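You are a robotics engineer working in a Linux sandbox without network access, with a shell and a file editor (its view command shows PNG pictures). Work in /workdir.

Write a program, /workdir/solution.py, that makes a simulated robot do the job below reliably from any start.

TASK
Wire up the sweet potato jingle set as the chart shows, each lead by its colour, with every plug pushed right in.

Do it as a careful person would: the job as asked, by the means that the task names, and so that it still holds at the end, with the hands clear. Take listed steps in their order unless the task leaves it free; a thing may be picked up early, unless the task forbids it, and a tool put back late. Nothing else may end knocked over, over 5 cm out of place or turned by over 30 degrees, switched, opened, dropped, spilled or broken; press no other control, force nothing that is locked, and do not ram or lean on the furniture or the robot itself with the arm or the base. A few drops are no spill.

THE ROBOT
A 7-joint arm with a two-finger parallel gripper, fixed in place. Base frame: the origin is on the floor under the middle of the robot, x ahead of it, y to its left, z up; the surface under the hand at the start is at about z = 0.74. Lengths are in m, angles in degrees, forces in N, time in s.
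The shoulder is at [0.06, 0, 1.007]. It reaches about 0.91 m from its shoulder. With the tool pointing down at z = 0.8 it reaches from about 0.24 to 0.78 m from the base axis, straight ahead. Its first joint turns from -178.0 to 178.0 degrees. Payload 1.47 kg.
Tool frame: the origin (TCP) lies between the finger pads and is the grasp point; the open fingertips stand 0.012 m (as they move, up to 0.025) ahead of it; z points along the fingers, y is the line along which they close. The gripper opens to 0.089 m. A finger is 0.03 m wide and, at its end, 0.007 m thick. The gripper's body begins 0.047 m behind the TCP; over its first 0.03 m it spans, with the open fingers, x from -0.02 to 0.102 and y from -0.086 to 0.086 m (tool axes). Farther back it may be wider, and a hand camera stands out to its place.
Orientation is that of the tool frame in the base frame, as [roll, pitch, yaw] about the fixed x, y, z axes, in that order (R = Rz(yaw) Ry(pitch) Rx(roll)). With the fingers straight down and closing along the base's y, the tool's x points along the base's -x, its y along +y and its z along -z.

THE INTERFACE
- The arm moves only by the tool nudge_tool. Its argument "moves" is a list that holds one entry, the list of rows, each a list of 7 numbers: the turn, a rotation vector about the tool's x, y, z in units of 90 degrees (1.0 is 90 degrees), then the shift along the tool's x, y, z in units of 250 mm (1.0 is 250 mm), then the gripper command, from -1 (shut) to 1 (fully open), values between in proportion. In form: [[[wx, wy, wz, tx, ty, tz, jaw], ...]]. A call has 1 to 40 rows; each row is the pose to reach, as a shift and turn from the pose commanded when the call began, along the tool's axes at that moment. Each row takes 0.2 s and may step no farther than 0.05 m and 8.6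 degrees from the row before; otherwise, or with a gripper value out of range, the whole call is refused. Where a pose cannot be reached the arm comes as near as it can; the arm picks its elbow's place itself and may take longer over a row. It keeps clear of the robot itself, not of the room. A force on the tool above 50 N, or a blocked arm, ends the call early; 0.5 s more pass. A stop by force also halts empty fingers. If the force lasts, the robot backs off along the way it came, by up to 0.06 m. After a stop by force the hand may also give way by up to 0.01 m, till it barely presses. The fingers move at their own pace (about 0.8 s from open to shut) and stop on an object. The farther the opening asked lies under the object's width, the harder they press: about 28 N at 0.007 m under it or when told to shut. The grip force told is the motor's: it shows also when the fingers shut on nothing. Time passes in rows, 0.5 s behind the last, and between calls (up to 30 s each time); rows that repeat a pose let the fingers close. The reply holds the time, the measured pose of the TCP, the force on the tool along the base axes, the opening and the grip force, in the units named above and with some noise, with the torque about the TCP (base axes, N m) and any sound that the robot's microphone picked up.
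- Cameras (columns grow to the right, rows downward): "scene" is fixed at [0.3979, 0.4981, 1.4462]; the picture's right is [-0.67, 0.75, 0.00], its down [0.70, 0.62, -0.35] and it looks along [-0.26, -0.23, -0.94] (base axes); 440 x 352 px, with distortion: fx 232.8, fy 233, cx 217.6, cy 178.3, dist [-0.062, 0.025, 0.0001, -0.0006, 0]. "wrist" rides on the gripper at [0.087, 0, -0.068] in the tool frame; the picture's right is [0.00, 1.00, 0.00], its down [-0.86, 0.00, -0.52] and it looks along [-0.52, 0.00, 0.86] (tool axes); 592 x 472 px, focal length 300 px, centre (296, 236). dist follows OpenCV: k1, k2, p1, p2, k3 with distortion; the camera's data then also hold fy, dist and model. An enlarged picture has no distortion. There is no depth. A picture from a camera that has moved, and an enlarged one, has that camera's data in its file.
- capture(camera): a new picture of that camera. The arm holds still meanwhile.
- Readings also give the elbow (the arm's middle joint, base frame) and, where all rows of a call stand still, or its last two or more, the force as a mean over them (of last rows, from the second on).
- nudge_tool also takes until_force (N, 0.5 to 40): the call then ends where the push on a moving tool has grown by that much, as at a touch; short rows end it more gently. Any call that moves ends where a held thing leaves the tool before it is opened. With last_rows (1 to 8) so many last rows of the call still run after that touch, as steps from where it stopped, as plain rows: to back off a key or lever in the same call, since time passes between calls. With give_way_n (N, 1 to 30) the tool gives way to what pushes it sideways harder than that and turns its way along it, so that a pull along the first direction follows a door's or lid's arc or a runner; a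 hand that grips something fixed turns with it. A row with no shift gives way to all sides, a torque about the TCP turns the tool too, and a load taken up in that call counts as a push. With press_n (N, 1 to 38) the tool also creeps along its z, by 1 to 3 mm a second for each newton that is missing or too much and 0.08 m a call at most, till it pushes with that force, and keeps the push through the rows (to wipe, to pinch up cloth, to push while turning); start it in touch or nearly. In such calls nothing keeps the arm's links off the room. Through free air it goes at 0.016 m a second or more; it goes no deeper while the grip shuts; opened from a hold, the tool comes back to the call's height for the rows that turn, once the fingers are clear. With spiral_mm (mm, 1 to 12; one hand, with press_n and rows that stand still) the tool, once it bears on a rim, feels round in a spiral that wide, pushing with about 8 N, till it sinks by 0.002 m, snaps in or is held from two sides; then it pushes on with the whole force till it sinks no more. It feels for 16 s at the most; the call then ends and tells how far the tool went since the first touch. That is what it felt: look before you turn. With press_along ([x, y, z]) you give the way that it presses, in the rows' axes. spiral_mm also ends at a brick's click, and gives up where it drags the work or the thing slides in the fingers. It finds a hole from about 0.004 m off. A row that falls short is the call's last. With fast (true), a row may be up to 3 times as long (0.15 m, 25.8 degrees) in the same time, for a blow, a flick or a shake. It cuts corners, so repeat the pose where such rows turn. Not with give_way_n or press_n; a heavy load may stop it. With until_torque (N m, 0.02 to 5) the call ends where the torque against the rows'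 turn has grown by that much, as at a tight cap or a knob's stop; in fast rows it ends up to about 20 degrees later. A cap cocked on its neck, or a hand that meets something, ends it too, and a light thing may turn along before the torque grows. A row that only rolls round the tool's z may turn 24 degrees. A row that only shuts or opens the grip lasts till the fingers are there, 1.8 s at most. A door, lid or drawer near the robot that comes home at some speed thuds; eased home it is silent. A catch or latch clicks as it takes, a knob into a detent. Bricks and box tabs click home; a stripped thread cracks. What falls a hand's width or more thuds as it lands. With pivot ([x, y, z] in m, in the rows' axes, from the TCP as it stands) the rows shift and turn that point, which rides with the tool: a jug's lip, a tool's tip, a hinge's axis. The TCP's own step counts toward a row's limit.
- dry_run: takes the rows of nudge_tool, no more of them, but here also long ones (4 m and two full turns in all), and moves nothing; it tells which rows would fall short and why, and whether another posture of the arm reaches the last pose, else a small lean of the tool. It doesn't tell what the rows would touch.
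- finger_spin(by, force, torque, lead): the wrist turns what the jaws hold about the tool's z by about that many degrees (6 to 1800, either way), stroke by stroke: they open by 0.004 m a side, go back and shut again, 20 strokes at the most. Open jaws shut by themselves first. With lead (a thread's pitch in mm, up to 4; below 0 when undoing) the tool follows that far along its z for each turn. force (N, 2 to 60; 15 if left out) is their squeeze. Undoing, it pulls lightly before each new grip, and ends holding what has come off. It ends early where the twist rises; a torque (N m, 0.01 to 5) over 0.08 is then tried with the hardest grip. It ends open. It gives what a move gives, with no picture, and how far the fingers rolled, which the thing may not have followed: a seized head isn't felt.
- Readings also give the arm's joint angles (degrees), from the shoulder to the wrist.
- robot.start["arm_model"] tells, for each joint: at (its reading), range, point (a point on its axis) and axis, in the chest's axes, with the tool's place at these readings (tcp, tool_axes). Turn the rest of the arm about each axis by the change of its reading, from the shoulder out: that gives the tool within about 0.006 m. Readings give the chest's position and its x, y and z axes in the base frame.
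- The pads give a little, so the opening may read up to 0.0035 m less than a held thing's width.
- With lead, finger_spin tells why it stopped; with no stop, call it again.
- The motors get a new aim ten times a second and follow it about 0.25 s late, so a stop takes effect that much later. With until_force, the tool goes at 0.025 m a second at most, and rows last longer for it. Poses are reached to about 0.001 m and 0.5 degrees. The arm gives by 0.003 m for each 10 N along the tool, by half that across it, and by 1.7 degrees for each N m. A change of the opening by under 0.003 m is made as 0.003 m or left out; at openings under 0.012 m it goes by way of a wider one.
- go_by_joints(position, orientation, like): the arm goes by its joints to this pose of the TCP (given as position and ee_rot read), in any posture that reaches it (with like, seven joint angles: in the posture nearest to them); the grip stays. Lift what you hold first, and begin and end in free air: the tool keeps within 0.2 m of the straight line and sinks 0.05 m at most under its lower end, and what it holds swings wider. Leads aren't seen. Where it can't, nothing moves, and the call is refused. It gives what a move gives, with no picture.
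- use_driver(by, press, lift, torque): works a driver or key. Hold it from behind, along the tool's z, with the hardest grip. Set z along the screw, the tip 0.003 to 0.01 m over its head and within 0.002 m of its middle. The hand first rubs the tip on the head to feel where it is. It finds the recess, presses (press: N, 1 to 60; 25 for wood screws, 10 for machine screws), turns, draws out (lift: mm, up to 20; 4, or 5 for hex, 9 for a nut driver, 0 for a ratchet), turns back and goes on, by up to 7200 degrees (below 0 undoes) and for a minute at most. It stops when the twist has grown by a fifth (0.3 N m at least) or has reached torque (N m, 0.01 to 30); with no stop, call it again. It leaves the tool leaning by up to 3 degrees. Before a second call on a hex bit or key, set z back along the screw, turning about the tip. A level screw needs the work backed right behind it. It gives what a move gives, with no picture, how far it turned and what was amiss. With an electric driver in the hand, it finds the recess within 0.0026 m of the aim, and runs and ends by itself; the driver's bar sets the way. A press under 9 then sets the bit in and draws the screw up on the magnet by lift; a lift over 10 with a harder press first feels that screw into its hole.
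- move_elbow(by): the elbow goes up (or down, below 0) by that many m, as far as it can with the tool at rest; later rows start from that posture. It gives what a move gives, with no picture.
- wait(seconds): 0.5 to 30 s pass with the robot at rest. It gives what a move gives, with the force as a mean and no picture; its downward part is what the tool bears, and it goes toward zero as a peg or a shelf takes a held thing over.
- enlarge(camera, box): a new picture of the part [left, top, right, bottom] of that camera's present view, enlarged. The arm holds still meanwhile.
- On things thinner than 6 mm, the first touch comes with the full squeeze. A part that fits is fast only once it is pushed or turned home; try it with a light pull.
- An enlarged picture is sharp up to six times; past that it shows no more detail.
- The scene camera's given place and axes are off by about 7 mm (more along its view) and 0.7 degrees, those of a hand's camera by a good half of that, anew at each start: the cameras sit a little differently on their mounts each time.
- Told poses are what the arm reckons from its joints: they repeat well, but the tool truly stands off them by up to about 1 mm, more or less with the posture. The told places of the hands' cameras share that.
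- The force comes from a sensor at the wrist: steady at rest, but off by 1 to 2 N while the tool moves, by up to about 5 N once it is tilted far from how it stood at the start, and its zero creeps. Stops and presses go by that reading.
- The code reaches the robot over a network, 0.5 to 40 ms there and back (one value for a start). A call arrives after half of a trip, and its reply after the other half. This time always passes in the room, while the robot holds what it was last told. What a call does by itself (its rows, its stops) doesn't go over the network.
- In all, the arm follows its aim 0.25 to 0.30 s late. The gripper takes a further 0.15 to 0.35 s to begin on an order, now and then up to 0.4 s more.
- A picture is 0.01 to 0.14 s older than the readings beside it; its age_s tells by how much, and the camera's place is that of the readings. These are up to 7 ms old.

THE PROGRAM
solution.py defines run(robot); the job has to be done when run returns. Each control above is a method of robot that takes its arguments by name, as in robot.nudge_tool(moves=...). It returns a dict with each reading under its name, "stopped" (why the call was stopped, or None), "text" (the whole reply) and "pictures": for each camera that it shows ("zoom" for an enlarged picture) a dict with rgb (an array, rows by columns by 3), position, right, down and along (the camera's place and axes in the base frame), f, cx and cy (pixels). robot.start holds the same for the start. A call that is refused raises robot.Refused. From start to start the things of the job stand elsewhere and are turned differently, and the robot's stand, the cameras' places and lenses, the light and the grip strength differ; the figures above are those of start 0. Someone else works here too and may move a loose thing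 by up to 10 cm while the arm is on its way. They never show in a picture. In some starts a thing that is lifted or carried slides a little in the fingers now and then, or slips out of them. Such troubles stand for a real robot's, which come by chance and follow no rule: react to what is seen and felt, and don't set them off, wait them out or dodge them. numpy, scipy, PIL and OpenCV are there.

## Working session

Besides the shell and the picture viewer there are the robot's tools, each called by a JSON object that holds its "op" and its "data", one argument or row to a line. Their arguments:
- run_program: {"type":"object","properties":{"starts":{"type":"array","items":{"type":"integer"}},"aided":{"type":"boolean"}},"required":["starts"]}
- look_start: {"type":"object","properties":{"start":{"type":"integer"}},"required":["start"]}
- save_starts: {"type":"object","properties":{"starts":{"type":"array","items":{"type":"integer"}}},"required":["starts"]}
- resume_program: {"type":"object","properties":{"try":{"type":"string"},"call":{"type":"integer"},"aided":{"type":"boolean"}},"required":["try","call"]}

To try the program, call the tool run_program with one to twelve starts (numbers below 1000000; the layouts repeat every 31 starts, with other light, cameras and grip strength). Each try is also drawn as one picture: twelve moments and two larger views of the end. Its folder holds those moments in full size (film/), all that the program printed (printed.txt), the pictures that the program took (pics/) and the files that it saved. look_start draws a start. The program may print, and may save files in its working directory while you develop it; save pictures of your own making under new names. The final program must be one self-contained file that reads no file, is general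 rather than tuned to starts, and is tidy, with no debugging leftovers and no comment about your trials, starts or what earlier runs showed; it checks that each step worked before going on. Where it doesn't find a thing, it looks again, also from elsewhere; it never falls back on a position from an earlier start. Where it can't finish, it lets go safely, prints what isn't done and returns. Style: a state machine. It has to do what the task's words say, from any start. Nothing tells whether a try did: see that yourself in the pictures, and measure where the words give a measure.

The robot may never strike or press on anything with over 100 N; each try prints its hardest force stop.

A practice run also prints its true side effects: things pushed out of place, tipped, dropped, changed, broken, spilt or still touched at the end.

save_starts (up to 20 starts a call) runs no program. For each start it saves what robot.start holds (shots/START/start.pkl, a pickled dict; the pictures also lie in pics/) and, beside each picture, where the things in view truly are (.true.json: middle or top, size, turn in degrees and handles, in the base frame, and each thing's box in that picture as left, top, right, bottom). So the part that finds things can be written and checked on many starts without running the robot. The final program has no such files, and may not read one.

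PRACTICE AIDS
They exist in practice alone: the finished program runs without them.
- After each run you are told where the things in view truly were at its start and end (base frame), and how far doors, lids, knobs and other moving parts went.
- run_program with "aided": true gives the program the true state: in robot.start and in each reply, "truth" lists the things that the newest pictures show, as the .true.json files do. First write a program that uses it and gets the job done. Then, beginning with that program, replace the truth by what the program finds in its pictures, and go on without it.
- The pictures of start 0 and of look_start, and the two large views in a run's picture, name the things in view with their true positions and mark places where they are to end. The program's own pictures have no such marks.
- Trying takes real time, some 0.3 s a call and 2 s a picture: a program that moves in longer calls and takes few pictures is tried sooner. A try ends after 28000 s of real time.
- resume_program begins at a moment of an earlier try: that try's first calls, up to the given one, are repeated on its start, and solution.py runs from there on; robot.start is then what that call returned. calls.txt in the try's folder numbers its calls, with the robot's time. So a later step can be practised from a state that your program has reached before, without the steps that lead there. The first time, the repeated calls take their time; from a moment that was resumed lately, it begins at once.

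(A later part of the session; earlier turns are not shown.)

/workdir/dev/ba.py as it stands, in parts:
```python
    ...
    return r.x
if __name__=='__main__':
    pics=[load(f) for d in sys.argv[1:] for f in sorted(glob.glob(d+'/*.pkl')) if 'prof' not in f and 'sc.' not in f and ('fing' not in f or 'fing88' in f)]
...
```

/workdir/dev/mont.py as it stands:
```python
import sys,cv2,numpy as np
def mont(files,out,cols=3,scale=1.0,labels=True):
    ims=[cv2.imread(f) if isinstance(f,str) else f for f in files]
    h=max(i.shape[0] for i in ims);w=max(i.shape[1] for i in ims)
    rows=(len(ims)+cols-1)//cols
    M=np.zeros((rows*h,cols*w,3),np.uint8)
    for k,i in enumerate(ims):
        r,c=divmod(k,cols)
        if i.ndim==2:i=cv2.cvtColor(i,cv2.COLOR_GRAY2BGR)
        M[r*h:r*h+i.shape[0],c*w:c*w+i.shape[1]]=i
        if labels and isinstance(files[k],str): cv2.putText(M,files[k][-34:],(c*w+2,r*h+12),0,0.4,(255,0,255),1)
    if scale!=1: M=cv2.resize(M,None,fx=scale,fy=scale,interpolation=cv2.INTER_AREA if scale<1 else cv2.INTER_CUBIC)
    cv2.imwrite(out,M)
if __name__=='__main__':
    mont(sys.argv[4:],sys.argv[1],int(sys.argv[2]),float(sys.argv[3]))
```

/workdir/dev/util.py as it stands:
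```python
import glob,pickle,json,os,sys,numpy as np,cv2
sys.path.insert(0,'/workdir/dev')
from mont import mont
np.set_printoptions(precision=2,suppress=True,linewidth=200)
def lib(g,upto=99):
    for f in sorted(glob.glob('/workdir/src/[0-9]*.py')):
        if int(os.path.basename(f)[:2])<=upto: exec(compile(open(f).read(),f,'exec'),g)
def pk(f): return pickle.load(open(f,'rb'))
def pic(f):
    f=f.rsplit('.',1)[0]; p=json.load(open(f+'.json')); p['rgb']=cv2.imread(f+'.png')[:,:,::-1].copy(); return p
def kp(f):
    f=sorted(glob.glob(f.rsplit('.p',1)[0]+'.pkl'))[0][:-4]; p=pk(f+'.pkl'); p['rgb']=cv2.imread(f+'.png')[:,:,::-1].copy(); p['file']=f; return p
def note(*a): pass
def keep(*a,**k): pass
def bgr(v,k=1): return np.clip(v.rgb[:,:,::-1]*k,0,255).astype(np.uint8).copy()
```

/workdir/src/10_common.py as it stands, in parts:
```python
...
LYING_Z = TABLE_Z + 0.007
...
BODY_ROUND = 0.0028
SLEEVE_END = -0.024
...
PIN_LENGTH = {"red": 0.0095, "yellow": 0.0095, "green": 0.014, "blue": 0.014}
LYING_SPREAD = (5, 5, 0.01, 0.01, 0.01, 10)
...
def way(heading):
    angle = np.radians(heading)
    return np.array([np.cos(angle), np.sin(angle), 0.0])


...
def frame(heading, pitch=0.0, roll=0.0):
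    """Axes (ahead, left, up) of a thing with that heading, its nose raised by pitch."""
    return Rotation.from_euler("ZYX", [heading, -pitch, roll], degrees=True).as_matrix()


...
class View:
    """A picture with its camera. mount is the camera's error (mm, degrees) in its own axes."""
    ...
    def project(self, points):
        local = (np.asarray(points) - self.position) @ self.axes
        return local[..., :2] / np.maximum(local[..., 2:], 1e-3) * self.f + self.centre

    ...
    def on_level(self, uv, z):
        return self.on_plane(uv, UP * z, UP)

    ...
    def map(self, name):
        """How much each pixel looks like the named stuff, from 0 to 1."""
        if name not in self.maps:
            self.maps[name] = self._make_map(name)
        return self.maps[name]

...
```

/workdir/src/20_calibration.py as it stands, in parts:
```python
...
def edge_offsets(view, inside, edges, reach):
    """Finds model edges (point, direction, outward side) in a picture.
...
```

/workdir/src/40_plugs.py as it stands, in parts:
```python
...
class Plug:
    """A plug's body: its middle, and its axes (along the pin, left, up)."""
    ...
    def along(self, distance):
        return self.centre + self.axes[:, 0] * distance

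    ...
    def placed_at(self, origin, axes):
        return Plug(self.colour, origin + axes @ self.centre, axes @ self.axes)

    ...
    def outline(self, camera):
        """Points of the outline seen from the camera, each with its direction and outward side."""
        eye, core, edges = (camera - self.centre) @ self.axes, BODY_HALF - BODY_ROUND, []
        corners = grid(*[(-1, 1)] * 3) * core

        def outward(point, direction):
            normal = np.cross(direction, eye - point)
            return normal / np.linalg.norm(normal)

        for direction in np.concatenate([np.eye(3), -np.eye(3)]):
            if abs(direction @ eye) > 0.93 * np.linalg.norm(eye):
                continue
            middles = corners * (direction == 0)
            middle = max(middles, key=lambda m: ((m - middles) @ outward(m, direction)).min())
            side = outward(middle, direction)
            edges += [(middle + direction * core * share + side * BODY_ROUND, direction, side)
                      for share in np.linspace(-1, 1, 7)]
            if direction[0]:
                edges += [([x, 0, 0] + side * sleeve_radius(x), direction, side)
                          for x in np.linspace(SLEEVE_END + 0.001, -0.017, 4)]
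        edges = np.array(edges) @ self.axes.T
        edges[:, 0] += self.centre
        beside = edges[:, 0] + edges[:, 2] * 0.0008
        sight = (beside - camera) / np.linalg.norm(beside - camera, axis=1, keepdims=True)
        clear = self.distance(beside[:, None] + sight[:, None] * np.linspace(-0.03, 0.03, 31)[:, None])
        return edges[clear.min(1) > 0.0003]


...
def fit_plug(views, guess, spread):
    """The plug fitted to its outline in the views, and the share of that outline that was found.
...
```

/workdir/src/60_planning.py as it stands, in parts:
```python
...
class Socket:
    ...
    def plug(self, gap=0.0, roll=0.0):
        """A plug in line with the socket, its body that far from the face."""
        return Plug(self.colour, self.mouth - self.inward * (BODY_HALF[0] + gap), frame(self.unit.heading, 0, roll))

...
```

```bash
cd /workdir && cat > dev/ev.py <<'E'
"""one line for each attempt"""
import sys,re
for d in sys.argv[1:]:
    if d.startswith('-'): continue
    print('##',d); L=open(d+'/log.txt').read().split('\n'); out=[]; cur=None; pic=''
    for i,l in enumerate(L):
        m=re.match(r'   \[pic k(\d+)',l)
        if m: pic=m.group(1)
        if l.startswith('== '):
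            s=l[3:]
            if s=='choose': cur=[]; out.append(cur)
            elif cur is not None and s in('inspect','tug'): cur.append('k'+pic)
            if cur is not None and s in('leave','tug','put_down','withdraw','reseat','review','finish'): cur.append(s.upper())
            continue
        if cur is None: continue
        w=l.split()
        if l.startswith('> '):
            q=re.search(r' q(\S+)',l).group(1).lstrip('0'); e=re.search(r'err (\S+) (\S+) (\S+)',l); e='(%s %s)'%(e.group(1),e.group(3)) if e else ''
            ch=re.search(r'ch \[ *(\S+)',l).group(1)
            cur.append({'top':'%s top%s %s/%s'%(w[2],q,w[-2].split('.')[0],w[-1].split('.')[0]),'hover':'hov'+q+e,'held':'h'+q+':'+ch+e,'seat':'seat'+q+':'+w[-1]}[w[1]])
        elif l.startswith('stance'): cur.append(w[1][:4])
        elif l.startswith('! ring'): cur.append('ring'+re.sub(r'\s+',' ',l.split(']',1)[1]).replace(' 0. ]',']').replace('[ ','[').strip())
        elif re.match('! (touch|spiral|pushed)',l):
            v=[x.split() for x in re.findall(r'\[([^]]*)\]',l)]; cur.append('%s%s/%sN%s'%(w[1][0].upper(),v[0][0],v[2][0].rstrip('.'),'*' if w[-1]=='True' else ''))
        elif l.startswith('! tug'): cur.append(' '.join(w[2:5])+' c'+re.search(r'cost (\S+)',l).group(1))
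        elif l.startswith('! aside'): cur.append('as%s,%s'%(w[2],w[3]))
        elif l.startswith('!!'): cur.append(l[3:])
        elif 'Error' in l: cur.append(l)
        elif l.startswith('  #'):
            if 'until_force=7 stopped' in l: cur.append('DRAG'+w[0])
            if 'out of reach' in l or 'short' in l: cur.append('REACH'+w[0])
            if 'leaves' in l or ' left ' in l or 'thud' in l: cur.append('DROP'+w[0])
    for c in out:
        s=' '.join(c)
        if s and ('-a' in sys.argv or re.search('[A-Z]{3}|S-|Error',s) or '*' not in s): print(s)
E
python3 dev/ev.py -a runs/016_start0 runs/016_start2
```

```text
## runs/016_start0
k013 blue top1.00 0/0 spea hov1.00(-0.7 -0.0) h.59:-0.4(-1.1 0.3) h.46:0.6(-0.8 0.0) ring[-0.2 0.8] T-8.5/1N P1.1/-17N* seat1.00:-0.0
k020 blue top1.00 0/0 play hov1.00(-0.3 -0.0) h.56:0.7(0.2 -0.1) h.40:-0.5(-0.4 0.0) ring[0.4 -0.8] T-6.8/4N P0.1/-16N* seat1.00:-0.1
k027 green top1.00 0/0 sens hov1.00(-0.0 -0.0) h.61:-0.4(-0.6 0.0) h1.00:0.5(-1.2 -0.7) ring[-0.1 0.4] T-9.1/-0N P0.6/-13N* seat1.00:-0.7
k034 green top1.00 0/0 play hov1.00(-0.8 -0.0) h.98:0.1(-0.1 0.2) h.95:0.1(-0.0 -0.4) ring[0.5 -0.3] T-9.2/1N P0.2/-12N* seat.90:0.3
k041 yellow top1.00 0/0 lant hov1.00(-0.5 0.0) h.72:0.8(0.5 -0.1) h.77:-0.1(-0.4 0.0) ring[0.4 -0.] T-4.5/2N P1./-12N* seat1.00:-1.2
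k048 yellow top1.00 0/0 play hov1.00(-0.2 0.0) h.98:0.6(0.1 -0.1) h1.00:0.1(-0.1 0.2) ring[0.4 -1.] T-5.9/2N P-0.4/-8N* seat1.00:0.5
k055 red top1.00 0/19 batt hov1.00(0.5 -0.0) h.95:0.4(-0.3 -0.1) h.90:0.6(-0.5 0.0) ring[0.8 0.3] T-7./-1N P-0./-13N* seat1.00:0.4
k062 red top1.00 0/14 play hov1.00(-0.1 -0.0) h.91:0.5(0.3 -0.2) h.95:0.1(-0.5 -0.2) ring[0.1 0.7] T-6.4/-0N P-0.1/-11N* seat1.00:0.6
REVIEW seat1.00:-0.0 seat1.00:-0.2 seat1.00:1.5 RESEAT P5.9/-31N h.81:-2.9(1.7 -1.3) seat1.00:0.7
REVIEW seat1.00:0.1 seat1.00:-0.5 seat1.00:1.1 seat.86:0.8 seat1.00:0.9 seat1.00:0.4 seat1.00:-0.5 seat1.00:0.6 FINISH
## runs/016_start2
k013 blue top1.00 0/0 spea hov1.00(-0.2 -0.0) h.51:0.5(0.5 -0.0) h.34:-0.4(0.3 0.2) PUT_DOWN
k019 green top1.00 0/0 sens hov1.00(-0.6 -0.0) h.76:-0.5(-0.4 -0.0) h.98:0.(0.3 0.2) ring[-0.7 0.2] T-6.8/3N P0.3/-12N* seat1.00:-0.1
k026 red top1.00 0/0 batt hov1.00(-0.6 -0.0) h.86:-0.(-0.0 -0.1) h.95:0.5(1.0 -0.8) ring[1.4 0.5] T-6.2/-0N P0.8/-16N* seat1.00:1.1
k033 red top1.00 0/0 play hov1.00(0.0 0.0) h1.00:-0.1(-0.2 -0.2) h.95:0.2(0.3 -0.2) ring[0.2 0.7] T-6.3/0N P0.2/-10N* seat1.00:-0.3
k040 blue top1.00 0/0 spea hov1.00(0.1 -0.0) h.34:0.3(0.3 -0.1) h.51:0.3(0.2 -0.2) ring[0.5 0.1] T-9./-0N P1.4/-13N* seat1.00:-0.4
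k047 blue top.72 0/344 play hov.66(1.1 -2.0) LEAVE
k051 green top1.00 5/40 play hov1.00(-0.3 -0.0) h.86:0.4(0.0 0.1) h.86:-0.1(0.2 -0.1) ring[0.3 0.3] T-10./0N P0.1/-11N* seat.86:0.6
k058 yellow top1.00 0/0 lant hov1.00(-0.8 0.0) h.69:0.7(-0.0 -0.2) h.85:0.1(0.1 -0.1) ringNone T-4.8/0N P2.1/-13N* seat1.00:0.2
k065 yellow top1.00 6/175 play hov.84(-0.5 0.0) LEAVE
k069 blue top.59 14/169 play hov.30(1.9 -7.0) LEAVE
k073 TUG yellow True 100 c1 as2.5,0.81 PUT_DOWN
k076 yellow top1.00 0/0 play hov1.00(-0.3 0.0) h.70:0.2(0.2 0.0) h.93:0.(0.3 -0.2) ring[0.1 -0.6] T-6.9/-1N P0.4/-27N* seat1.00:-0.3
k083 blue top.97 0/0 play hov.61(1.5 -5.0) h.24:1.1(2.4 -5.2) h.51:1.8(2.8 -5.5) ringNone T-7.7/-1N P4.5/-41N h.24:0.7(9.8 -7.8) WITHDRAW PUT_DOWN
k090 blue top.72 0/0 play hov.59(0.7 -2.0) h.79:0.2(1.5 0.0) h.65:-0.5(0.2 0.1) ring[0.3 -0.3] T-6.3/3N P1./-10N h.88:-1.6(1.3 -0.8) seat.88:2.7 RESEAT P4.1/-16N h.98:-5.1(1.4 -0.3) seat.76:2.8 RESEAT P3.4/-16N h.88:-3.4(2.0 -1.2) seat.79:2.7 RESEAT P3.6/-17N h.88:-3.6(2.0 -1.3) seat.62:2.7 RESEAT P2.9/-18N h.84:-3.6(1.3 -0.9) seat.69:1.8 RESEAT P3.8/-17N h.88:-4.3(1.9 -1.0) seat.81:3.6
REVIEW seat1.00:-0.1 seat1.00:-0.4 seat1.00:0.7 seat.78:2.8 seat1.00:0.8 seat1.00:1.4 RESEAT P7./-31N h.88:-5.5(0.8 -1.0) seat1.00:1.3 RESEAT P7./-34N h.93:-5.1(0.2 -1.7) seat1.00:-0.1
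REVIEW seat1.00:0.4 seat1.00:0.1 seat1.00:0.4 seat.78:2.7 seat1.00:0.5 seat1.00:-0.4 seat1.00:0.3 seat1.00:-0.2 FINISH
```

```bash
cd /workdir && f=runs/016_start2/log.txt; n=$(grep -n 'k094' $f | cut -d: -f1); sed -n "$((n-12)),$((n+48))p" $f | cut -c1-150 | grep -v '\[pic'
```

```text
  #457 t836/1222 0.2605 0.4300 0.7669 a -52 3 -0 F 0 0 -0 w27.6 q 58 21 8 126 -9 35 -56 until_force=5 
  #458 t839/1225 0.2605 0.4300 0.7672 a -52 3 -0 F 0 0 0 w14.4 q 58 21 8 126 -9 35 -56 
> held blue [0.2652 0.4251 0.7471] a -52 -0.1 -0 q0.79 ch [ 0.2  0.3 -0.  -0.  -0.   0.  -0.5] err 1.5 0.9 0.0 h0.5 tilt90
== carry
  #460 t840/1228 0.2605 0.4301 0.7869 a -52 3 -0 F 0 0 -1 w14.4 q 58 19 8 126 -8 38 -56 until_force=7 
  #461 t843/1235 0.2602 0.4299 0.8455 a -52 3 -0 F 0 0 -1 w14.4 q 56 12 10 124 -6 46 -58 until_force=7 
  #462 t846/1242 0.2988 0.4058 0.8447 a 45 3 0 F 0 -1 -1 w14.4 q 41 9 19 130 -6 39 -161 until_force=7 
  #463 t849/1248 0.3322 0.4393 0.8194 a 45 3 -0 F 0 0 -1 w14.4 q 44 19 15 120 -9 39 -160 until_force=7 
  #464 t850/1253 0.3352 0.4422 0.7944 a 45 3 -0 F 0 -0 -0 w14.4 q 45 23 14 119 -11 36 -159 until_force=7 
== aim
  #465 t851/1254 0.3352 0.4421 0.7945 a 45 3 -0 F -0 -0 -0 w14.4 q 45 23 14 119 -11 36 -159 
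> held blue [0.3396 0.4465 0.7741] a 45 -0.2 -0 q0.65 ch [-0.5 -0.3 -0.  -0.  -0.   0.  -0.3] err 0.2 -0.0 0.1 h0.0 tilt90
! ring [22.6  0.  -0. ] [ 0.3 -0.3  0. ]
== enter
  #467 t853/1258 0.3438 0.4509 0.7934 a 45 3 0 F -0 0 -0 w14.4 q 44 25 14 116 -10 37 -160 until_force=5 
  #468 t855/1264 0.3514 0.4584 0.7940 a 45 3 -0 F 3 0 -2 w14.1 q 44 27 14 114 -11 38 -160 until_force=5 stopped in row 8: the force on the tool change
! touch [-6.3 -0.  -0.3] [ 0. -0. -0.] [ 3.  0. -2.] False
== push
  #469 t856/1266 0.3514 0.4583 0.7938 a 45 3 0 F 0 -0 -1 w14.1 q 44 26 14 114 -11 37 -160 
  #470 t857/1268 0.3521 0.4591 0.7942 a 45 2 -0 F -4 -1 0 w14.1 q 44 27 14 113 -11 39 -159 
  #471 t858/1270 0.3524 0.4595 0.7938 a 45 3 -0 F -7 -1 1 w14.1 q 44 27 14 113 -11 38 -159 
  #472 t859/1271 0.3527 0.4601 0.7939 a 45 3 -0 F -11 -1 4 w14.1 q 44 27 14 113 -11 38 -159 
  #473 t860/1273 0.3537 0.4606 0.7940 a 45 3 0 F -15 -1 4 w14.1 q 44 27 14 113 -11 39 -160 
  #474 t861/1275 0.3542 0.4615 0.7939 a 45 3 0 F -17 -2 5 w14.1 q 44 27 14 112 -11 39 -160 
  #475 t862/1277 0.3545 0.4619 0.7937 a 45 3 -0 F -20 -2 6 w14.1 q 44 27 14 112 -12 38 -159 
  #476 t863/1279 0.3547 0.4622 0.7941 a 45 3 -0 F -26 -2 7 w14.1 q 44 28 14 112 -12 39 -159 
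  #477 t864/1280 0.3551 0.4623 0.7939 a 45 3 0 F -29 -2 8 w14.1 q 44 28 14 112 -11 39 -160 
  #478 t864/1283 0.3556 0.4628 0.7929 a 45 3 0 F -31 -2 7 w14.1 q 44 28 14 112 -11 39 -160 
  #479 t865/1285 0.3564 0.4636 0.7926 a 45 3 -0 F -34 -3 7 w14.1 q 44 28 14 112 -12 39 -159 
  #480 t866/1289 0.3567 0.4638 0.7926 a 45 2 -0 F -36 -2 6 w14.1 q 44 28 14 111 -12 40 -160 
  #481 t867/1292 0.3568 0.4638 0.7924 a 45 3 -0 F -37 -2 4 w14.1 q 44 28 14 112 -12 39 -160 
  #482 t868/1296 0.3569 0.4638 0.7925 a 45 3 -0 F -36 -2 4 w14.1 q 44 28 14 111 -12 39 -160 
  #483 t869/1299 0.3568 0.4637 0.7925 a 45 3 0 F -37 -2 5 w14.1 q 44 28 14 112 -11 39 -160 
  #484 t870/1303 0.3566 0.4639 0.7924 a 45 3 -0 F -37 -2 5 w14.1 q 44 28 14 112 -12 39 -159 
  #485 t871/1306 0.3566 0.4639 0.7925 a 45 3 -0 F -38 -1 6 w14.1 q 44 28 14 111 -12 39 -159 
  #486 t872/1311 0.3565 0.4637 0.7925 a 45 3 0 F -4 -1 2 w14.1 q 44 28 15 112 -12 39 -159 stopped in row 2: the arm was blocked; the commanded pose is
  #487 t873/1315 0.3566 0.4636 0.7925 a 45 3 0 F -7 -0 1 w14.1 q 44 28 15 112 -12 39 -160 
  #488 t874/1318 0.3565 0.4636 0.7925 a 45 3 0 F -10 -1 -0 w14.1 q 44 28 15 112 -12 39 -159 
! pushed [ 1.   0.1 -1.8] [ 0. -0. -0.] [-10.  -1.   0.] False
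  #489 t875/1322 0.3565 0.4634 0.7924 a 45 3 0 F -2 1 -6 w14.1 q 44 28 15 112 -12 38 -159 
> held blue [0.3595 0.4671 0.7722] a 45 -0.1 0 q0.88 ch [-1.6  0.   0.  -0.  -0.   0.  -0. ] err 1.3 -0.3 -0.8 h0.2 tilt92
== release
  #491 t878/1331 0.3546 0.4647 0.7927 a 45 3 0 F -1 2 -1 w27.9 q 44 28 15 112 -12 39 -160 
  #492 t879/1333 0.3505 0.4569 0.8367 a 45 4 0 F 0 0 -1 w27.9 q 42 21 17 114 -10 42 -160 
> seat blue [0.3583 0.4654 0.774 ] a 45 -0.0 -0 q0.88 ch [-1.7  0.1  0.  -0.4  0.  -0.2  0.1] err -0.1 0.1 0.0 h-0.2 tilt89 gap 2.7
== reseat
  #494 t880/1334 0.3503 0.4571 0.8601 a 45 4 0 F 0 -0 -0 w27.9 q 41 19 18 113 -9 45 -161 
  #495 t880/1335 0.3451 0.4523 0.8601 a 45 3 -0 F 0 0 -0 w27.9 q 41 18 18 114 -9 46 -161 
  #496 t882/1335 0.3443 0.4519 0.8344 a 45 3 0 F 0 0 -0 w27.9 q 42 21 18 115 -10 43 -160 
  #497 t883/1336 0.3517 0.4582 0.8122 a 45 3 0 F 0 0 -0 w27.9 q 42 25 17 114 -12 40 -159 
  #498 t885/1340 0.3518 0.4589 0.7942 a 45 3 0 F 0 0 -0 w27.9 q 42 27 16 114 -13 38 -158 until_force=5 
  #499 t887/1343 0.3518 0.4589 0.7942 a 45 3 -0 F -0 0 -0 w14.1 q 42 27 16 114 -13 38 -158 
== push
  #500 t888/1345 0.3520 0.4588 0.7943 a 45 3 -0 F -5 -1 2 w14.1 q 42 27 16 113 -13 39 -159 
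  #501 t889/1347 0.3518 0.4590 0.7943 a 45 3 -0 F -10 -1 4 w14.1 q 42 27 16 113 -13 39 -158 
  #502 t890/1348 0.3517 0.4592 0.7943 a 45 3 -0 F -15 -2 7 w14.1 q 42 27 16 113 -13 39 -158 
  #503 t891/1349 0.3520 0.4592 0.7942 a 45 3 -0 F -20 -2 7 w14.1 q 42 27 16 113 -13 39 -158 
```

```bash
cd /workdir && f=runs/016_start0/log.txt; n=$(grep -n '== reseat' $f | cut -d: -f1); sed -n "$((n-2)),$((n+36))p" $f | cut -c1-150 | grep -v '\[pic'
```

```text
> seat yellow [0.428  0.4677 0.774 ] a 45 -0.0 12 q1.00 ch [-0.5  0.1  0.   0.2 -0.  -0.1  0. ] err -0.9 0.5 0.0 h-0.2 tilt90 gap 1.5
== reseat
  #346 t626/789 0.4141 0.4538 0.8679 a 45 3 -0 F -0 1 -0 w28.1 q 34 25 21 103 -12 51 -165 
  #347 t627/790 0.4146 0.4533 0.8344 a 45 3 0 F -0 0 -0 w28.1 q 34 28 20 105 -13 46 -164 
  #348 t628/790 0.4208 0.4605 0.8118 a 45 3 0 F -0 0 -1 w28.1 q 35 32 20 102 -15 45 -163 
  #349 t630/791 0.4216 0.4609 0.7948 a 45 3 0 F -0 0 -0 w28.1 q 35 34 19 103 -16 43 -163 until_force=5 
  #350 t632/794 0.4213 0.4609 0.7952 a 45 3 -0 F -1 1 1 w14.9 q 36 34 19 103 -16 43 -162 
== push
  #351 t633/795 0.4216 0.4611 0.7952 a 45 2 0 F -8 -1 4 w14.5 q 35 34 19 102 -16 44 -163 
  #352 t634/797 0.4220 0.4615 0.7947 a 45 3 0 F -11 -0 7 w14.5 q 35 34 19 102 -16 43 -163 
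  #353 t635/798 0.4221 0.4617 0.7948 a 45 3 0 F -18 -1 10 w14.5 q 35 34 19 102 -16 44 -163 
  #354 t636/800 0.4219 0.4617 0.7947 a 45 3 -0 F -23 -1 12 w14.5 q 35 34 19 102 -16 44 -162 
  #355 t637/801 0.4220 0.4618 0.7947 a 45 3 -0 F -28 -1 14 w14.5 q 35 35 19 102 -16 44 -162 
  #356 t638/802 0.4232 0.4631 0.7935 a 45 3 0 F -31 -2 15 w13.9 q 35 35 19 101 -16 44 -163 
  #357 t639/804 0.4237 0.4636 0.7932 a 45 2 0 F -34 -2 15 w13.9 q 35 35 19 101 -16 44 -163 
  #358 t640/805 0.4238 0.4637 0.7932 a 45 2 0 F -35 -1 13 w13.9 q 35 35 19 101 -16 44 -163 
  #359 t641/807 0.4266 0.4660 0.7916 a 45 3 0 F -31 -0 9 w13.9 q 35 36 19 101 -16 43 -163 
! pushed [ 5.9  0.1 -2.7] [0. 0. 0.] [-31.  -1.   9.] False
  #360 t642/808 0.4262 0.4657 0.7912 a 45 4 0 F -7 2 -5 w13.9 q 35 35 19 102 -17 41 -162 
  #361 t643/810 0.4265 0.4660 0.7919 a 45 3 -0 F 0 3 -14 w13.9 q 36 35 19 101 -17 44 -162 
> held yellow [0.4308 0.4707 0.7717] a 45 -0.0 -0 q0.81 ch [-2.9  0.  -0.  -0.  -0.   0.  -0. ] err 1.7 0.6 -1.3 h0.2 tilt92
== release
  #363 t645/812 0.4264 0.4660 0.7918 a 45 3 -0 F -0 0 -0 w28.1 q 36 36 19 100 -17 44 -162 
  #364 t646/813 0.4225 0.4597 0.8412 a 45 4 -0 F -0 0 -1 w28.1 q 34 29 21 103 -15 47 -163 
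> seat yellow [0.4285 0.4682 0.774 ] a 45 0.0 -1 q1.00 ch [ 0.3  0.1  0.  -0.5 -0.   0.3  0.1] err -1.6 0.4 1.0 h0.2 tilt92 gap 0.7
== retire
  #366 t647/814 0.4224 0.4595 0.8613 a 45 4 -0 F -0 0 -1 w28.1 q 33 27 22 102 -14 50 -164 
  #367 t649/815 0.3687 0.4061 0.9092 a 45 4 -0 F -0 0 -0 w28.1 q 28 9 26 118 -6 50 -167 
== choose
== review
  #368 t657/820 0.5472 0.2713 0.9083 a 112 6 -15 F 0 0 -0 w28.1 q 31 11 -3 119 9 36 90 
  #369 t660/821 0.5862 0.2406 0.9097 a 45 19 0 F -0 0 -1 w28.1 q 38 14 -15 116 19 34 144 
  #370 t661/822 0.5869 0.2409 0.8672 a 45 19 0 F -0 0 -1 w28.1 q 36 18 -13 117 23 29 141 
> seat yellow [0.6222 0.2751 0.774 ] a 45 -0.0 -0 q1.00 ch [ 0.9 -0.4  0.  -0.1  0.  -0.1  0.1] err -1.2 -0.1 0.0 h-0.1 tilt91 gap 0.1
  #372 t663/823 0.4866 0.3402 0.8674 a 45 19 0 F -0 0 -1 w28.1 q 52 12 -14 127 12 23 164 
```

```bash
cd /workdir && d=runs/016_start2; python3 dev/mont.py /tmp/m.png 3 0.7 $d/k089_t.png $d/k090_t.png $d/k094*.png $d/k096*.png $d/k084*.png $d/k087*.png
```

```text
(no output)
```

View /tmp/m.png

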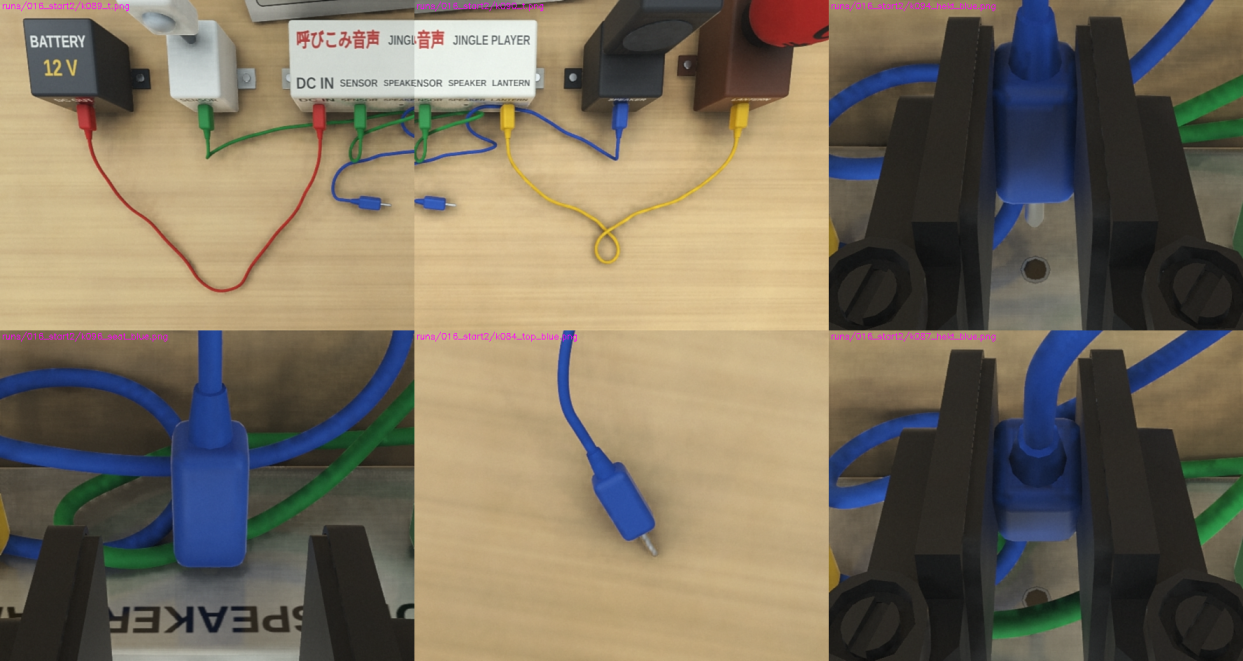

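```bash
cd /workdir && python3 dev/ev.py runs/016_start1 runs/016_start3 runs/016_start29 runs/016_start7 | cut -c1-230; grep -h '^! pushed' runs/016_*/log.txt | grep True | sed 's/.*\] \[ *\([-0-9]*\).*/\1/' | tr '\n' ' '
```

```text
## runs/016_start1
k060 green top1.00 23/224 LEAVE
k063 TUG green True 44 c28 as0.0,0.83 PUT_DOWN
k066 green top.97 32/238 LEAVE
k069 TUG green True 46 c6 as0.5,0.83 PUT_DOWN
k072 green top.45 0/0 LEAVE
k075 TUG green True 46 c1 as0.0,0.84 PUT_DOWN
REVIEW seat1.00:0.5 seat1.00:-0.9 seat1.00:1.1 seat1.00:1.3 RESEAT P5.7/-33N h.73:-3.2(1.5 -1.6) seat1.00:-0.8
REVIEW seat1.00:0.5 seat1.00:-1.0 seat1.00:0.9 seat1.00:0.1 seat.88:1.4 RESEAT P5.3/-33N h.83:-2.8(1.9 -2.1) seat.81:-0.1
REVIEW seat1.00:0.6 seat1.00:-0.5 seat1.00:0.8 seat1.00:-0.3 seat.90:0.4 seat1.00:0.5 seat1.00:-0.4 seat1.00:0.9 FINISH
## runs/016_start3
k034 red top1.00 0/0 play hov1.00(0.5 0.0) h.90:0.(0.6 -0.0) h.98:0.(0.3 -0.7) ring[-0.8 1.1] T-7.2/-1N S-4.1/-12N P0.8/-18N* seat1.00:-1.1
k062 green top1.00 1/118 play hov1.00(0.4 -0.0) LEAVE
REVIEW seat1.00:-0.2 seat1.00:-0.3 seat.88:-0.3 seat.78:1.0 seat.95:-0.7 seat1.00:-0.3 seat1.00:-0.3 seat.98:-0.3 FINISH
## runs/016_start29
k048 red top.52 0/6 play hov.43(1.0 -3.0) LEAVE
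k052 blue top.83 0/376 spea hov.90(-1.1 -0.0) LEAVE
k056 blue top.86 0/356 spea hov1.00(-0.7 -0.0) LEAVE
k060 TUG red True 100 c1 REACH#277 REACH#280 as0.5,0.79 PUT_DOWN
k070 TUG blue True 103 c2 as-0.5,0.79 PUT_DOWN
REVIEW seat1.00:-0.1 seat1.00:-0.1 seat1.00:-0.3 seat1.00:-1.5 seat.97:-0.1 seat1.00:1.3 RESEAT P5.4/-33N h.95:-4.3(-0.7 -0.2) seat1.00:-0.5
REVIEW seat1.00:0.2 seat1.00:-0.4 seat1.00:-0.1 seat.98:-1.4 seat.97:-0.1 seat1.00:-0.9 seat.88:0.5 seat1.00:-0.1 FINISH
## runs/016_start7
k011 blue top1.00 0/0 spea hov.93(0.5 -0.0) h.41:0.6(1.3 0.1) h.54:-0.(1.4 0.1) ring[0.2 0.2] T-11.7/-0N S-4./-1N P1.2/-12N* seat1.00:-0.4
k018 red top1.00 0/0 batt hov1.00(0.1 0.0) h.98:0.6(0.6 -0.1) h.98:0.2(1.0 -0.6) ring[0.4 0.1] T-7.1/-1N S-4.3/-0N P1.2/-17N* seat1.00:0.2
k025 blue top1.00 0/0 play hov1.00(0.3 -0.0) h.10:-1.2(-0.9 -0.2) h.66:1.4(2.3 0.2) ring[0.5 -0.4] T-6.9/3N P2.1/-7N h.63:-2.9(3.4 -1.2) seat.90:3.0 RESEAT P3.8/-17N h.63:-3.8(3.9 -1.4) seat.90:2.9 RESEAT P3.6/-18N h.61:-3.5(4.2 -
k063 yellow top1.00 0/0 lant hov1.00(0.2 0.0) h.64:0.7(0.9 -0.1) h.90:0.1(1.3 -0.2) ring[1.1 0.2] T-7.2/-1N S-4.2/-9N P-0.7/-17N* seat1.00:0.9
k070 yellow top1.00 0/0 play hov1.00(0.3 0.0) h.76:0.8(1.2 -0.0) h.95:0.(1.1 -0.2) ring[0. -0.9] T-4.5/-0N P0.1/-21N* seat1.00:1.5 RESEAT P3.1/-18N h.98:-4.3(1.2 -0.8) seat1.00:2.1 RESEAT P2.9/-17N h1.00:-4.3(1.1 -0.6) seat1.00:2.
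k093 green top.41 6/87 LEAVE
k096 TUG green True 16 c100 as6.0,0.76 PUT_DOWN DRAG#854
k099 green top1.00 0/127 play hov.67(-0.5 -4.0) h.76:2.(-0.6 -2.9) h.73:-0.(-0.6 -3.3) ring[0.4 0.3] T-11.2/-1N P5./-33N h.41:4.7(0.5 -4.1) seat.00:1.0
k107 green top.62 0/131 play hov.36(2.7 -6.0) LEAVE
k111 TUG
k113 TUG
k115 TUG
k117 TUG
k119 TUG
REVIEW seat1.00:2.0 RESEAT P6.1/-33N h.79:-0.7(6.0 -1.6) seat1.00:0.2
REVIEW seat1.00:0.2 seat1.00:0.0 seat.00:1.0 seat.85:4.0 seat.00:1.0 seat1.00:-0.1 seat1.00:1.2 seat1.00:0.0 FINISH
-17 -16 -13 -12 -12 -8 -13 -11 -11 -18 -9 -10 -15 -9 -9 -15 -12 -16 -10 -13 -11 -13 -27 -9 -11 -17 -14 -17 -9 -12 -14 -16 -10 -12 -18 -18 -16 -14 -14 -12 -17 -17 -16 -17 -21 
```

```bash
cd /workdir && cat > dev/ov.py <<'E'
"""ov.py out cols scale run:index,index ... : stitched overviews"""
import sys,glob,cv2,numpy as np
sys.path.insert(0,'/workdir/dev')
from mont import mont
ims=[]
for a in sys.argv[4:]:
    d,ix=a.split(':'); F=sorted(glob.glob('/workdir/runs/%s/k*_t.png'%d)); P=list(zip(F[::2],F[1::2]))
    if ix=='all': S=P
    else: S=[[p for p in P if int(p[1].split('/k')[-1][:3])<=int(i[1:])][-1] if i[0]=='k' else P[int(i)] for i in ix.split(',')]
    for l,r in S:
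        im=np.hstack([cv2.imread(l)[:,:548],cv2.imread(r)[:,44:]])[60:].copy(); cv2.putText(im,d[4:]+' '+r.split('/')[-1][:4],(5,400),0,1.1,(255,0,255),2); ims.append(im)
mont(ims,sys.argv[1],int(sys.argv[2]),float(sys.argv[3]))
E
python3 dev/ov.py /tmp/m.png 3 0.42 016_start7:0,1,2,3,4,5,6,7,8,9,10,11,12,13,-1
```

```text
(no output)
```

View /tmp/m.png

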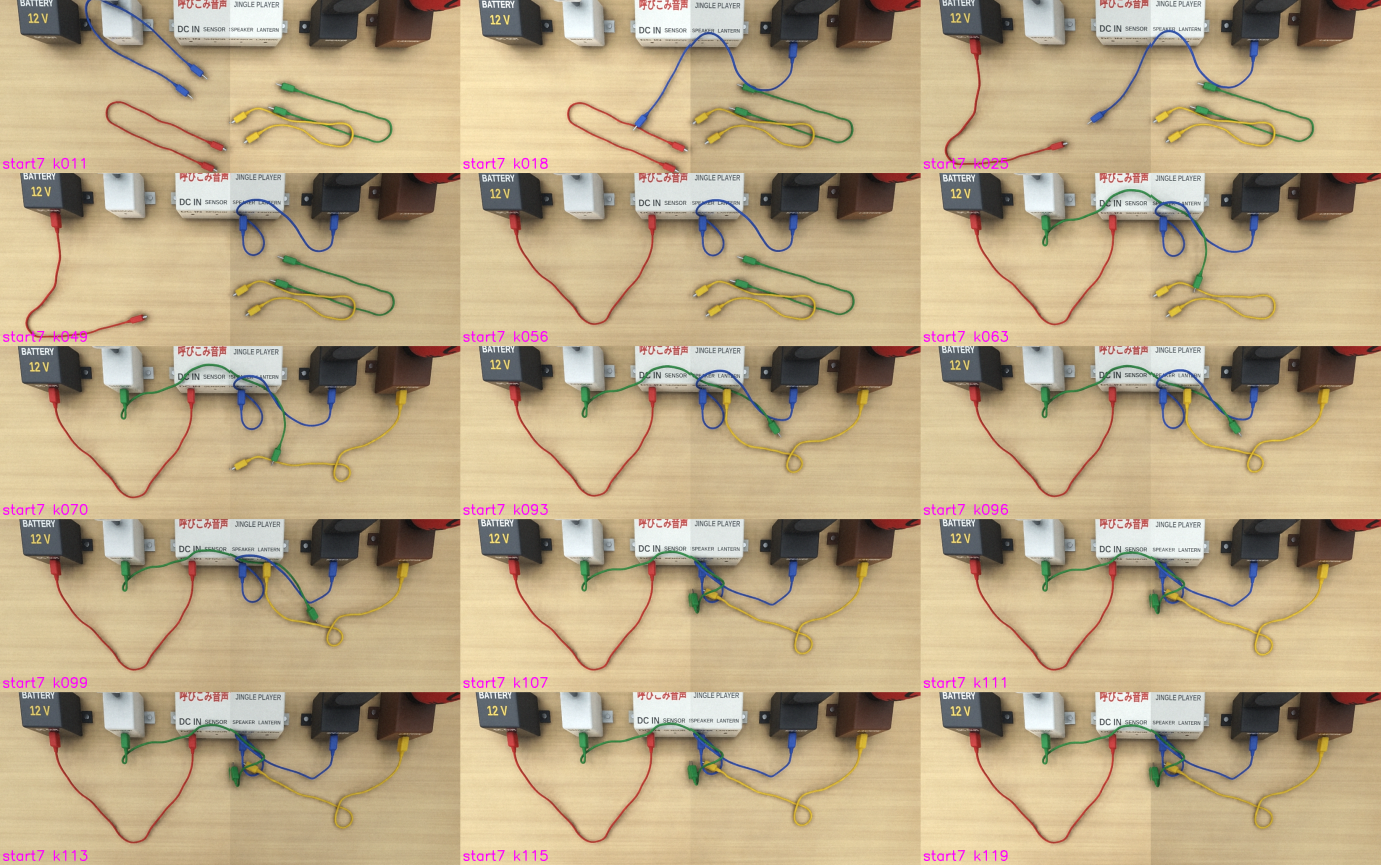

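```bash
cd /workdir && d=runs/016_start7; python3 dev/mont.py /tmp/m2.png 4 0.55 $d/k029*.png $d/k031*.png $d/k074*.png $d/k075*.png $d/k077*.png $d/k100*.png $d/k101*.png $d/k103*.png; n=$(grep -n 'k074' $d/log.txt | cut -d: -f1); sed -n "$((n+3)),$((n+22))p" $d/log.txt | cut -c1-170 | sed 's/ q [-0-9 ]*/ /'
```

```text
== enter
  #546 t845/1459 0.4185 0.3836 0.7944 a 45 3 8 F 0 -0 -0 w14.0 until_force=5 
  #547 t847/1466 0.4246 0.3887 0.7949 a 45 2 8 F -0 0 -1 w14.0 until_force=5 stopped in row 7: the force on the tool changed by as much as was a
! touch [-4.5 -0.3  0.2] [ 0. -1.  8.] [-0.  0. -0.] False
== push
  #548 t848/1468 0.4241 0.3889 0.7945 a 45 3 8 F -4 -1 1 w14.0 
  #549 t849/1471 0.4249 0.3897 0.7943 a 45 3 8 F -9 -1 4 w14.0 
  #550 t850/1473 0.4256 0.3904 0.7945 a 45 3 8 F -12 -1 5 w14.0 
  #551 t851/1476 0.4259 0.3907 0.7944 a 45 3 8 F -15 -1 6 w14.0 
  #552 t852/1478 0.4266 0.3911 0.7947 a 45 3 8 F -21 -0 9 w14.0 
  #553 t853/1481 0.4276 0.3919 0.7941 a 45 3 8 F -21 -1 9 w14.0 heard: snap
! pushed [ 0.1 -0.4 -0.4] [-0.  0.  8.] [-21.  -1.  10.] True
  #554 t854/1483 0.4274 0.3919 0.7940 a 45 3 8 F -8 -2 2 w14.0 
  #555 t855/1485 0.4272 0.3915 0.7942 a 45 3 8 F -3 -2 -1 w14.0 
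== release
  #556 t857/1491 0.4269 0.3936 0.7953 a 45 3 8 F -1 -1 -1 w27.7 
  #557 t858/1495 0.4193 0.3867 0.8358 a 45 4 8 F 0 0 -1 w28.1 
   [pic k075_seat_yellow]
> seat yellow [0.4294 0.3978 0.7739] a 46 0.1 11 q1.00 ch [-0.5 -0.4  0.   2.7  0.   0.9  0.1] err 2.2 0.2 -1.1 h0.1 tilt87 gap 1.5
== reseat
```

View /tmp/m2.png

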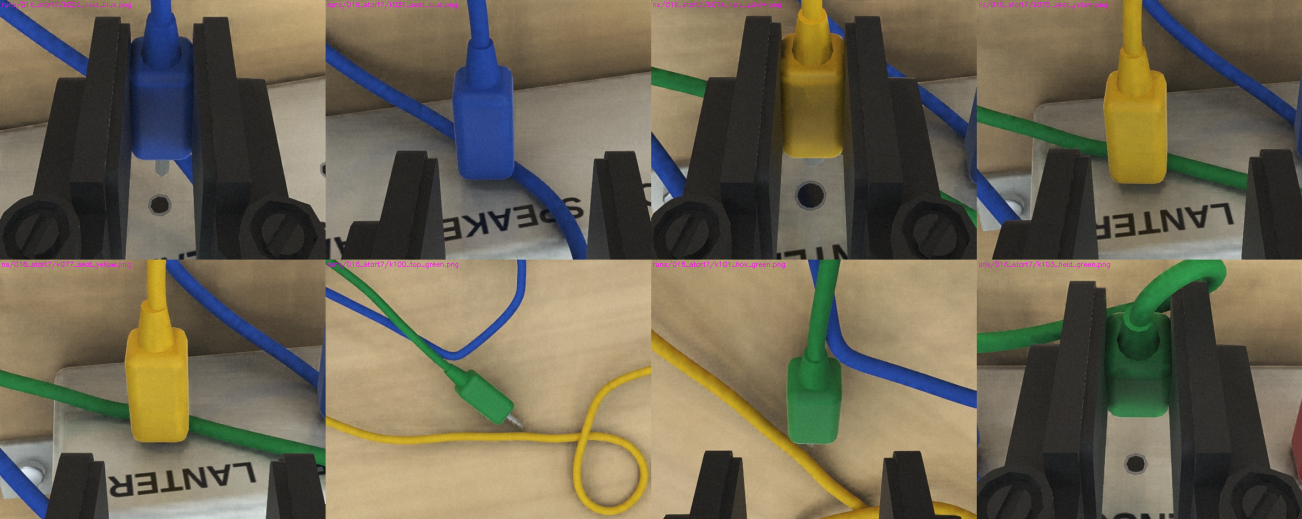

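```bash
cd /workdir && cat > dev/t_held.py <<'E'
exec(open('/workdir/dev/util.py').read()); lib(globals())
def truth(p,colour,near):
    T=[t for t in p['truth'] or [] if t['name']==colour+' plug' and 'yaw' in t]
    return min(T,key=lambda t:np.linalg.norm(np.array(t['centre'])-near)) if T else None
def draw(v,plug,im=None,col=(255,0,255)):
    im=bgr(v,1.5) if im is None else im
    e=plug.outline(v.position); px=max(2.,round(.001*v.f/np.linalg.norm(plug.centre-v.position)))
    uv,n,f=edge_offsets(v,v.map(plug.colour),e,px)
    for u in v.project(e[:,0]): cv2.circle(im,tuple(np.int32(u.round())),3,col,-1)
    for u in uv: cv2.circle(im,tuple(np.int32(u.round())),2,(255,255,255),-1)
    return im
if __name__=='__main__':
    ims=[]
    for f in sys.argv[1:]:
        p=kp('/workdir/runs/'+f+'*.png'); v=View(p,p['mount'],p['gain']); c=p['file'].split('_')[-1]
        g=Plug(c,*p['held']).placed_at(v.tcp,v.tool_axes); print(truth(p,c,g.centre))
        ims+=[draw(v,g)[:340,150:450],cv2.cvtColor(np.uint8(v.map(c)*255),8)[:340,150:450]]
    mont(ims,'/tmp/m.png',6,.75)
E
ls runs/016_start7/k02[89]* runs/016_start2/k01[67]* runs/016_start2/k04[34]*| grep png; python3 dev/t_held.py 016_start7/k028 016_start7/k029 016_start2/k017 016_start2/k043 016_start7/k102 016_start2/k086 016_start0/k044 016_start0/k030 016_start0/k059 | cut -c1-200 | head -5
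```

```text
runs/016_start2/k016_held_blue.png
runs/016_start2/k017_held_blue.png
runs/016_start2/k043_held_blue.png
runs/016_start2/k044_held_blue.png
runs/016_start7/k028_held_blue.png
runs/016_start7/k029_held_blue.png
{'name': 'blue plug', 'centre': [0.2, 0.432, 0.747], 'size': [0.014, 0.014, 0.052], 'yaw': 80.0, 'tilt': 90, 'foot_top_z': [0.74, 0.754]}
{'name': 'blue plug', 'centre': [0.377, 0.414, 0.774], 'size': [0.014, 0.014, 0.052], 'yaw': -44.0, 'tilt': 90, 'foot_top_z': [0.766, 0.783]}
{'name': 'blue plug', 'centre': [0.469, 0.32, 0.774], 'size': [0.014, 0.014, 0.052], 'yaw': -45.0, 'tilt': 89, 'foot_top_z': [0.766, 0.782]}
{'name': 'blue plug', 'centre': [0.166, 0.427, 0.747], 'size': [0.014, 0.014, 0.052], 'yaw': 94.0, 'tilt': 90, 'foot_top_z': [0.74, 0.754]}
{'name': 'green plug', 'centre': [0.443, 0.261, 0.75], 'size': [0.014, 0.014, 0.052], 'yaw': 85.0, 'tilt': 72, 'foot_top_z': [0.736, 0.765]}
```

View /tmp/m.png

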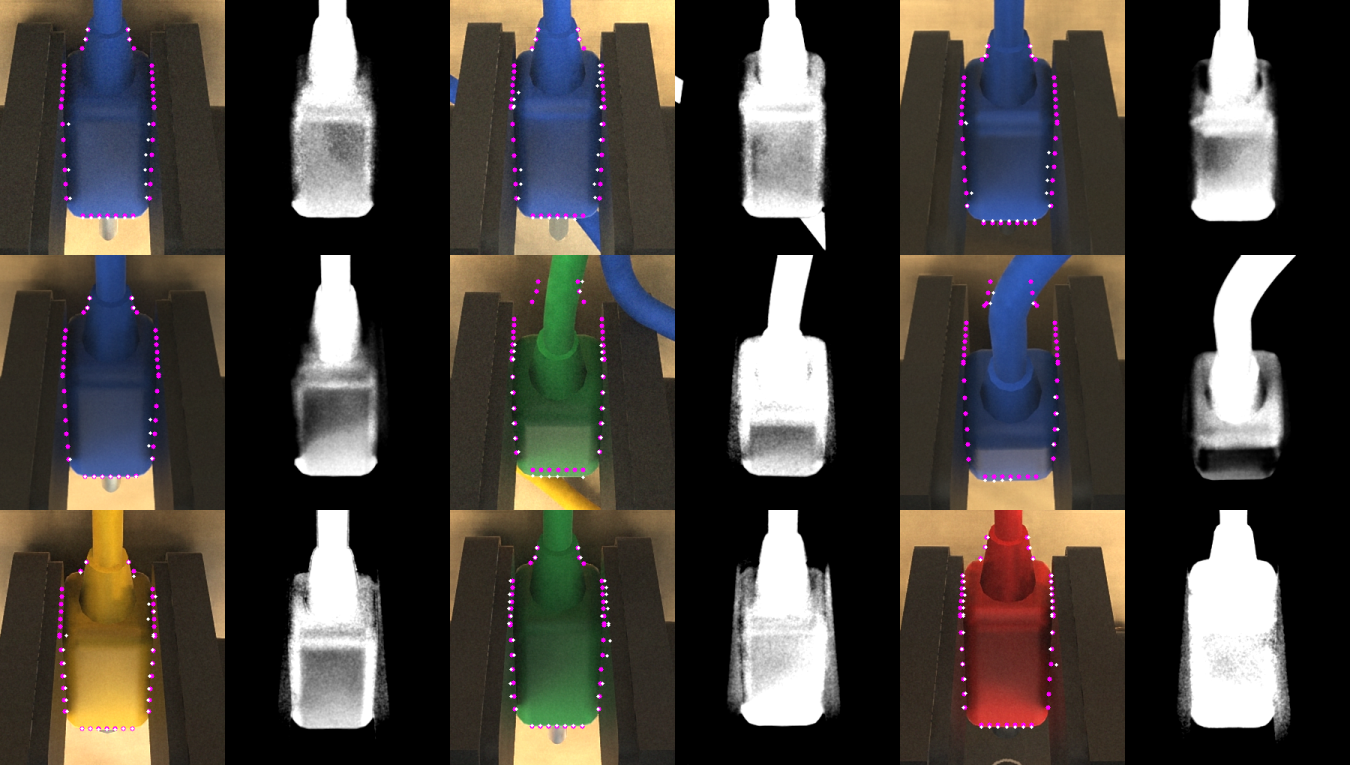

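```bash
cd /workdir && python3 - <<'E'
p='src/40_plugs.py'; s=open(p).read()
s=s.replace('''                          for x in np.linspace(SLEEVE_END + 0.001, -0.017, 4)]
        edges = np.array(edges) @ self.axes.T
''','''                          for x in np.linspace(SLEEVE_END + 0.001, -0.017, 4)]
        aside = outward(0.0, np.eye(3)[0])
        ahead = -outward(0.0, aside)
        for angle in (20, 45, 135, 155, 170, -170, -155, -135, -45, -20):
            side = way(angle)[:2] @ [ahead, aside]
            edges.append((corners[np.argmax(corners @ side)] + side * BODY_ROUND, outward(0.0, side), side))
        edges = np.array(edges) @ self.axes.T
''')
open(p,'w').write(s)
E
cat > /tmp/t.py <<'E'
__name__='x'; exec(open('/workdir/dev/t_held.py').read())
ims=[]
for f in ['016_start7/k028','016_start0/k059','016_start0/k029','016_start7/k101']:
    p=kp('/workdir/runs/'+f+'*.png'); v=View(p,p['mount'],p['gain']); c=p['file'].split('_')[-1]
    t=truth(p,c,v.on_level([296,236],LYING_Z)); ax=frame(t['yaw']+90,t['tilt']-90); g=Plug(c,np.array(t['centre'])-ax[:,0]*(PIN_LENGTH[c]-.0095)/2,ax)
    g,q=fit_plug([v],g,LYING_SPREAD); print(q)
    im=draw(v,g)
    for a in range(0,360,15): cv2.circle(im,tuple(np.int32(v.project(g.along(SLEEVE_END)+g.axes[:,1:]@way(a)[:2]*.00275).round())),1,(0,255,255),-1)
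    ims.append(im[:400,170:420])
mont(ims,'/tmp/m.png',4,1.3)
E
python3 /tmp/t.py
```

```text
0.11764705882352941
0.7058823529411765
1.0
0.20408163265306123
```

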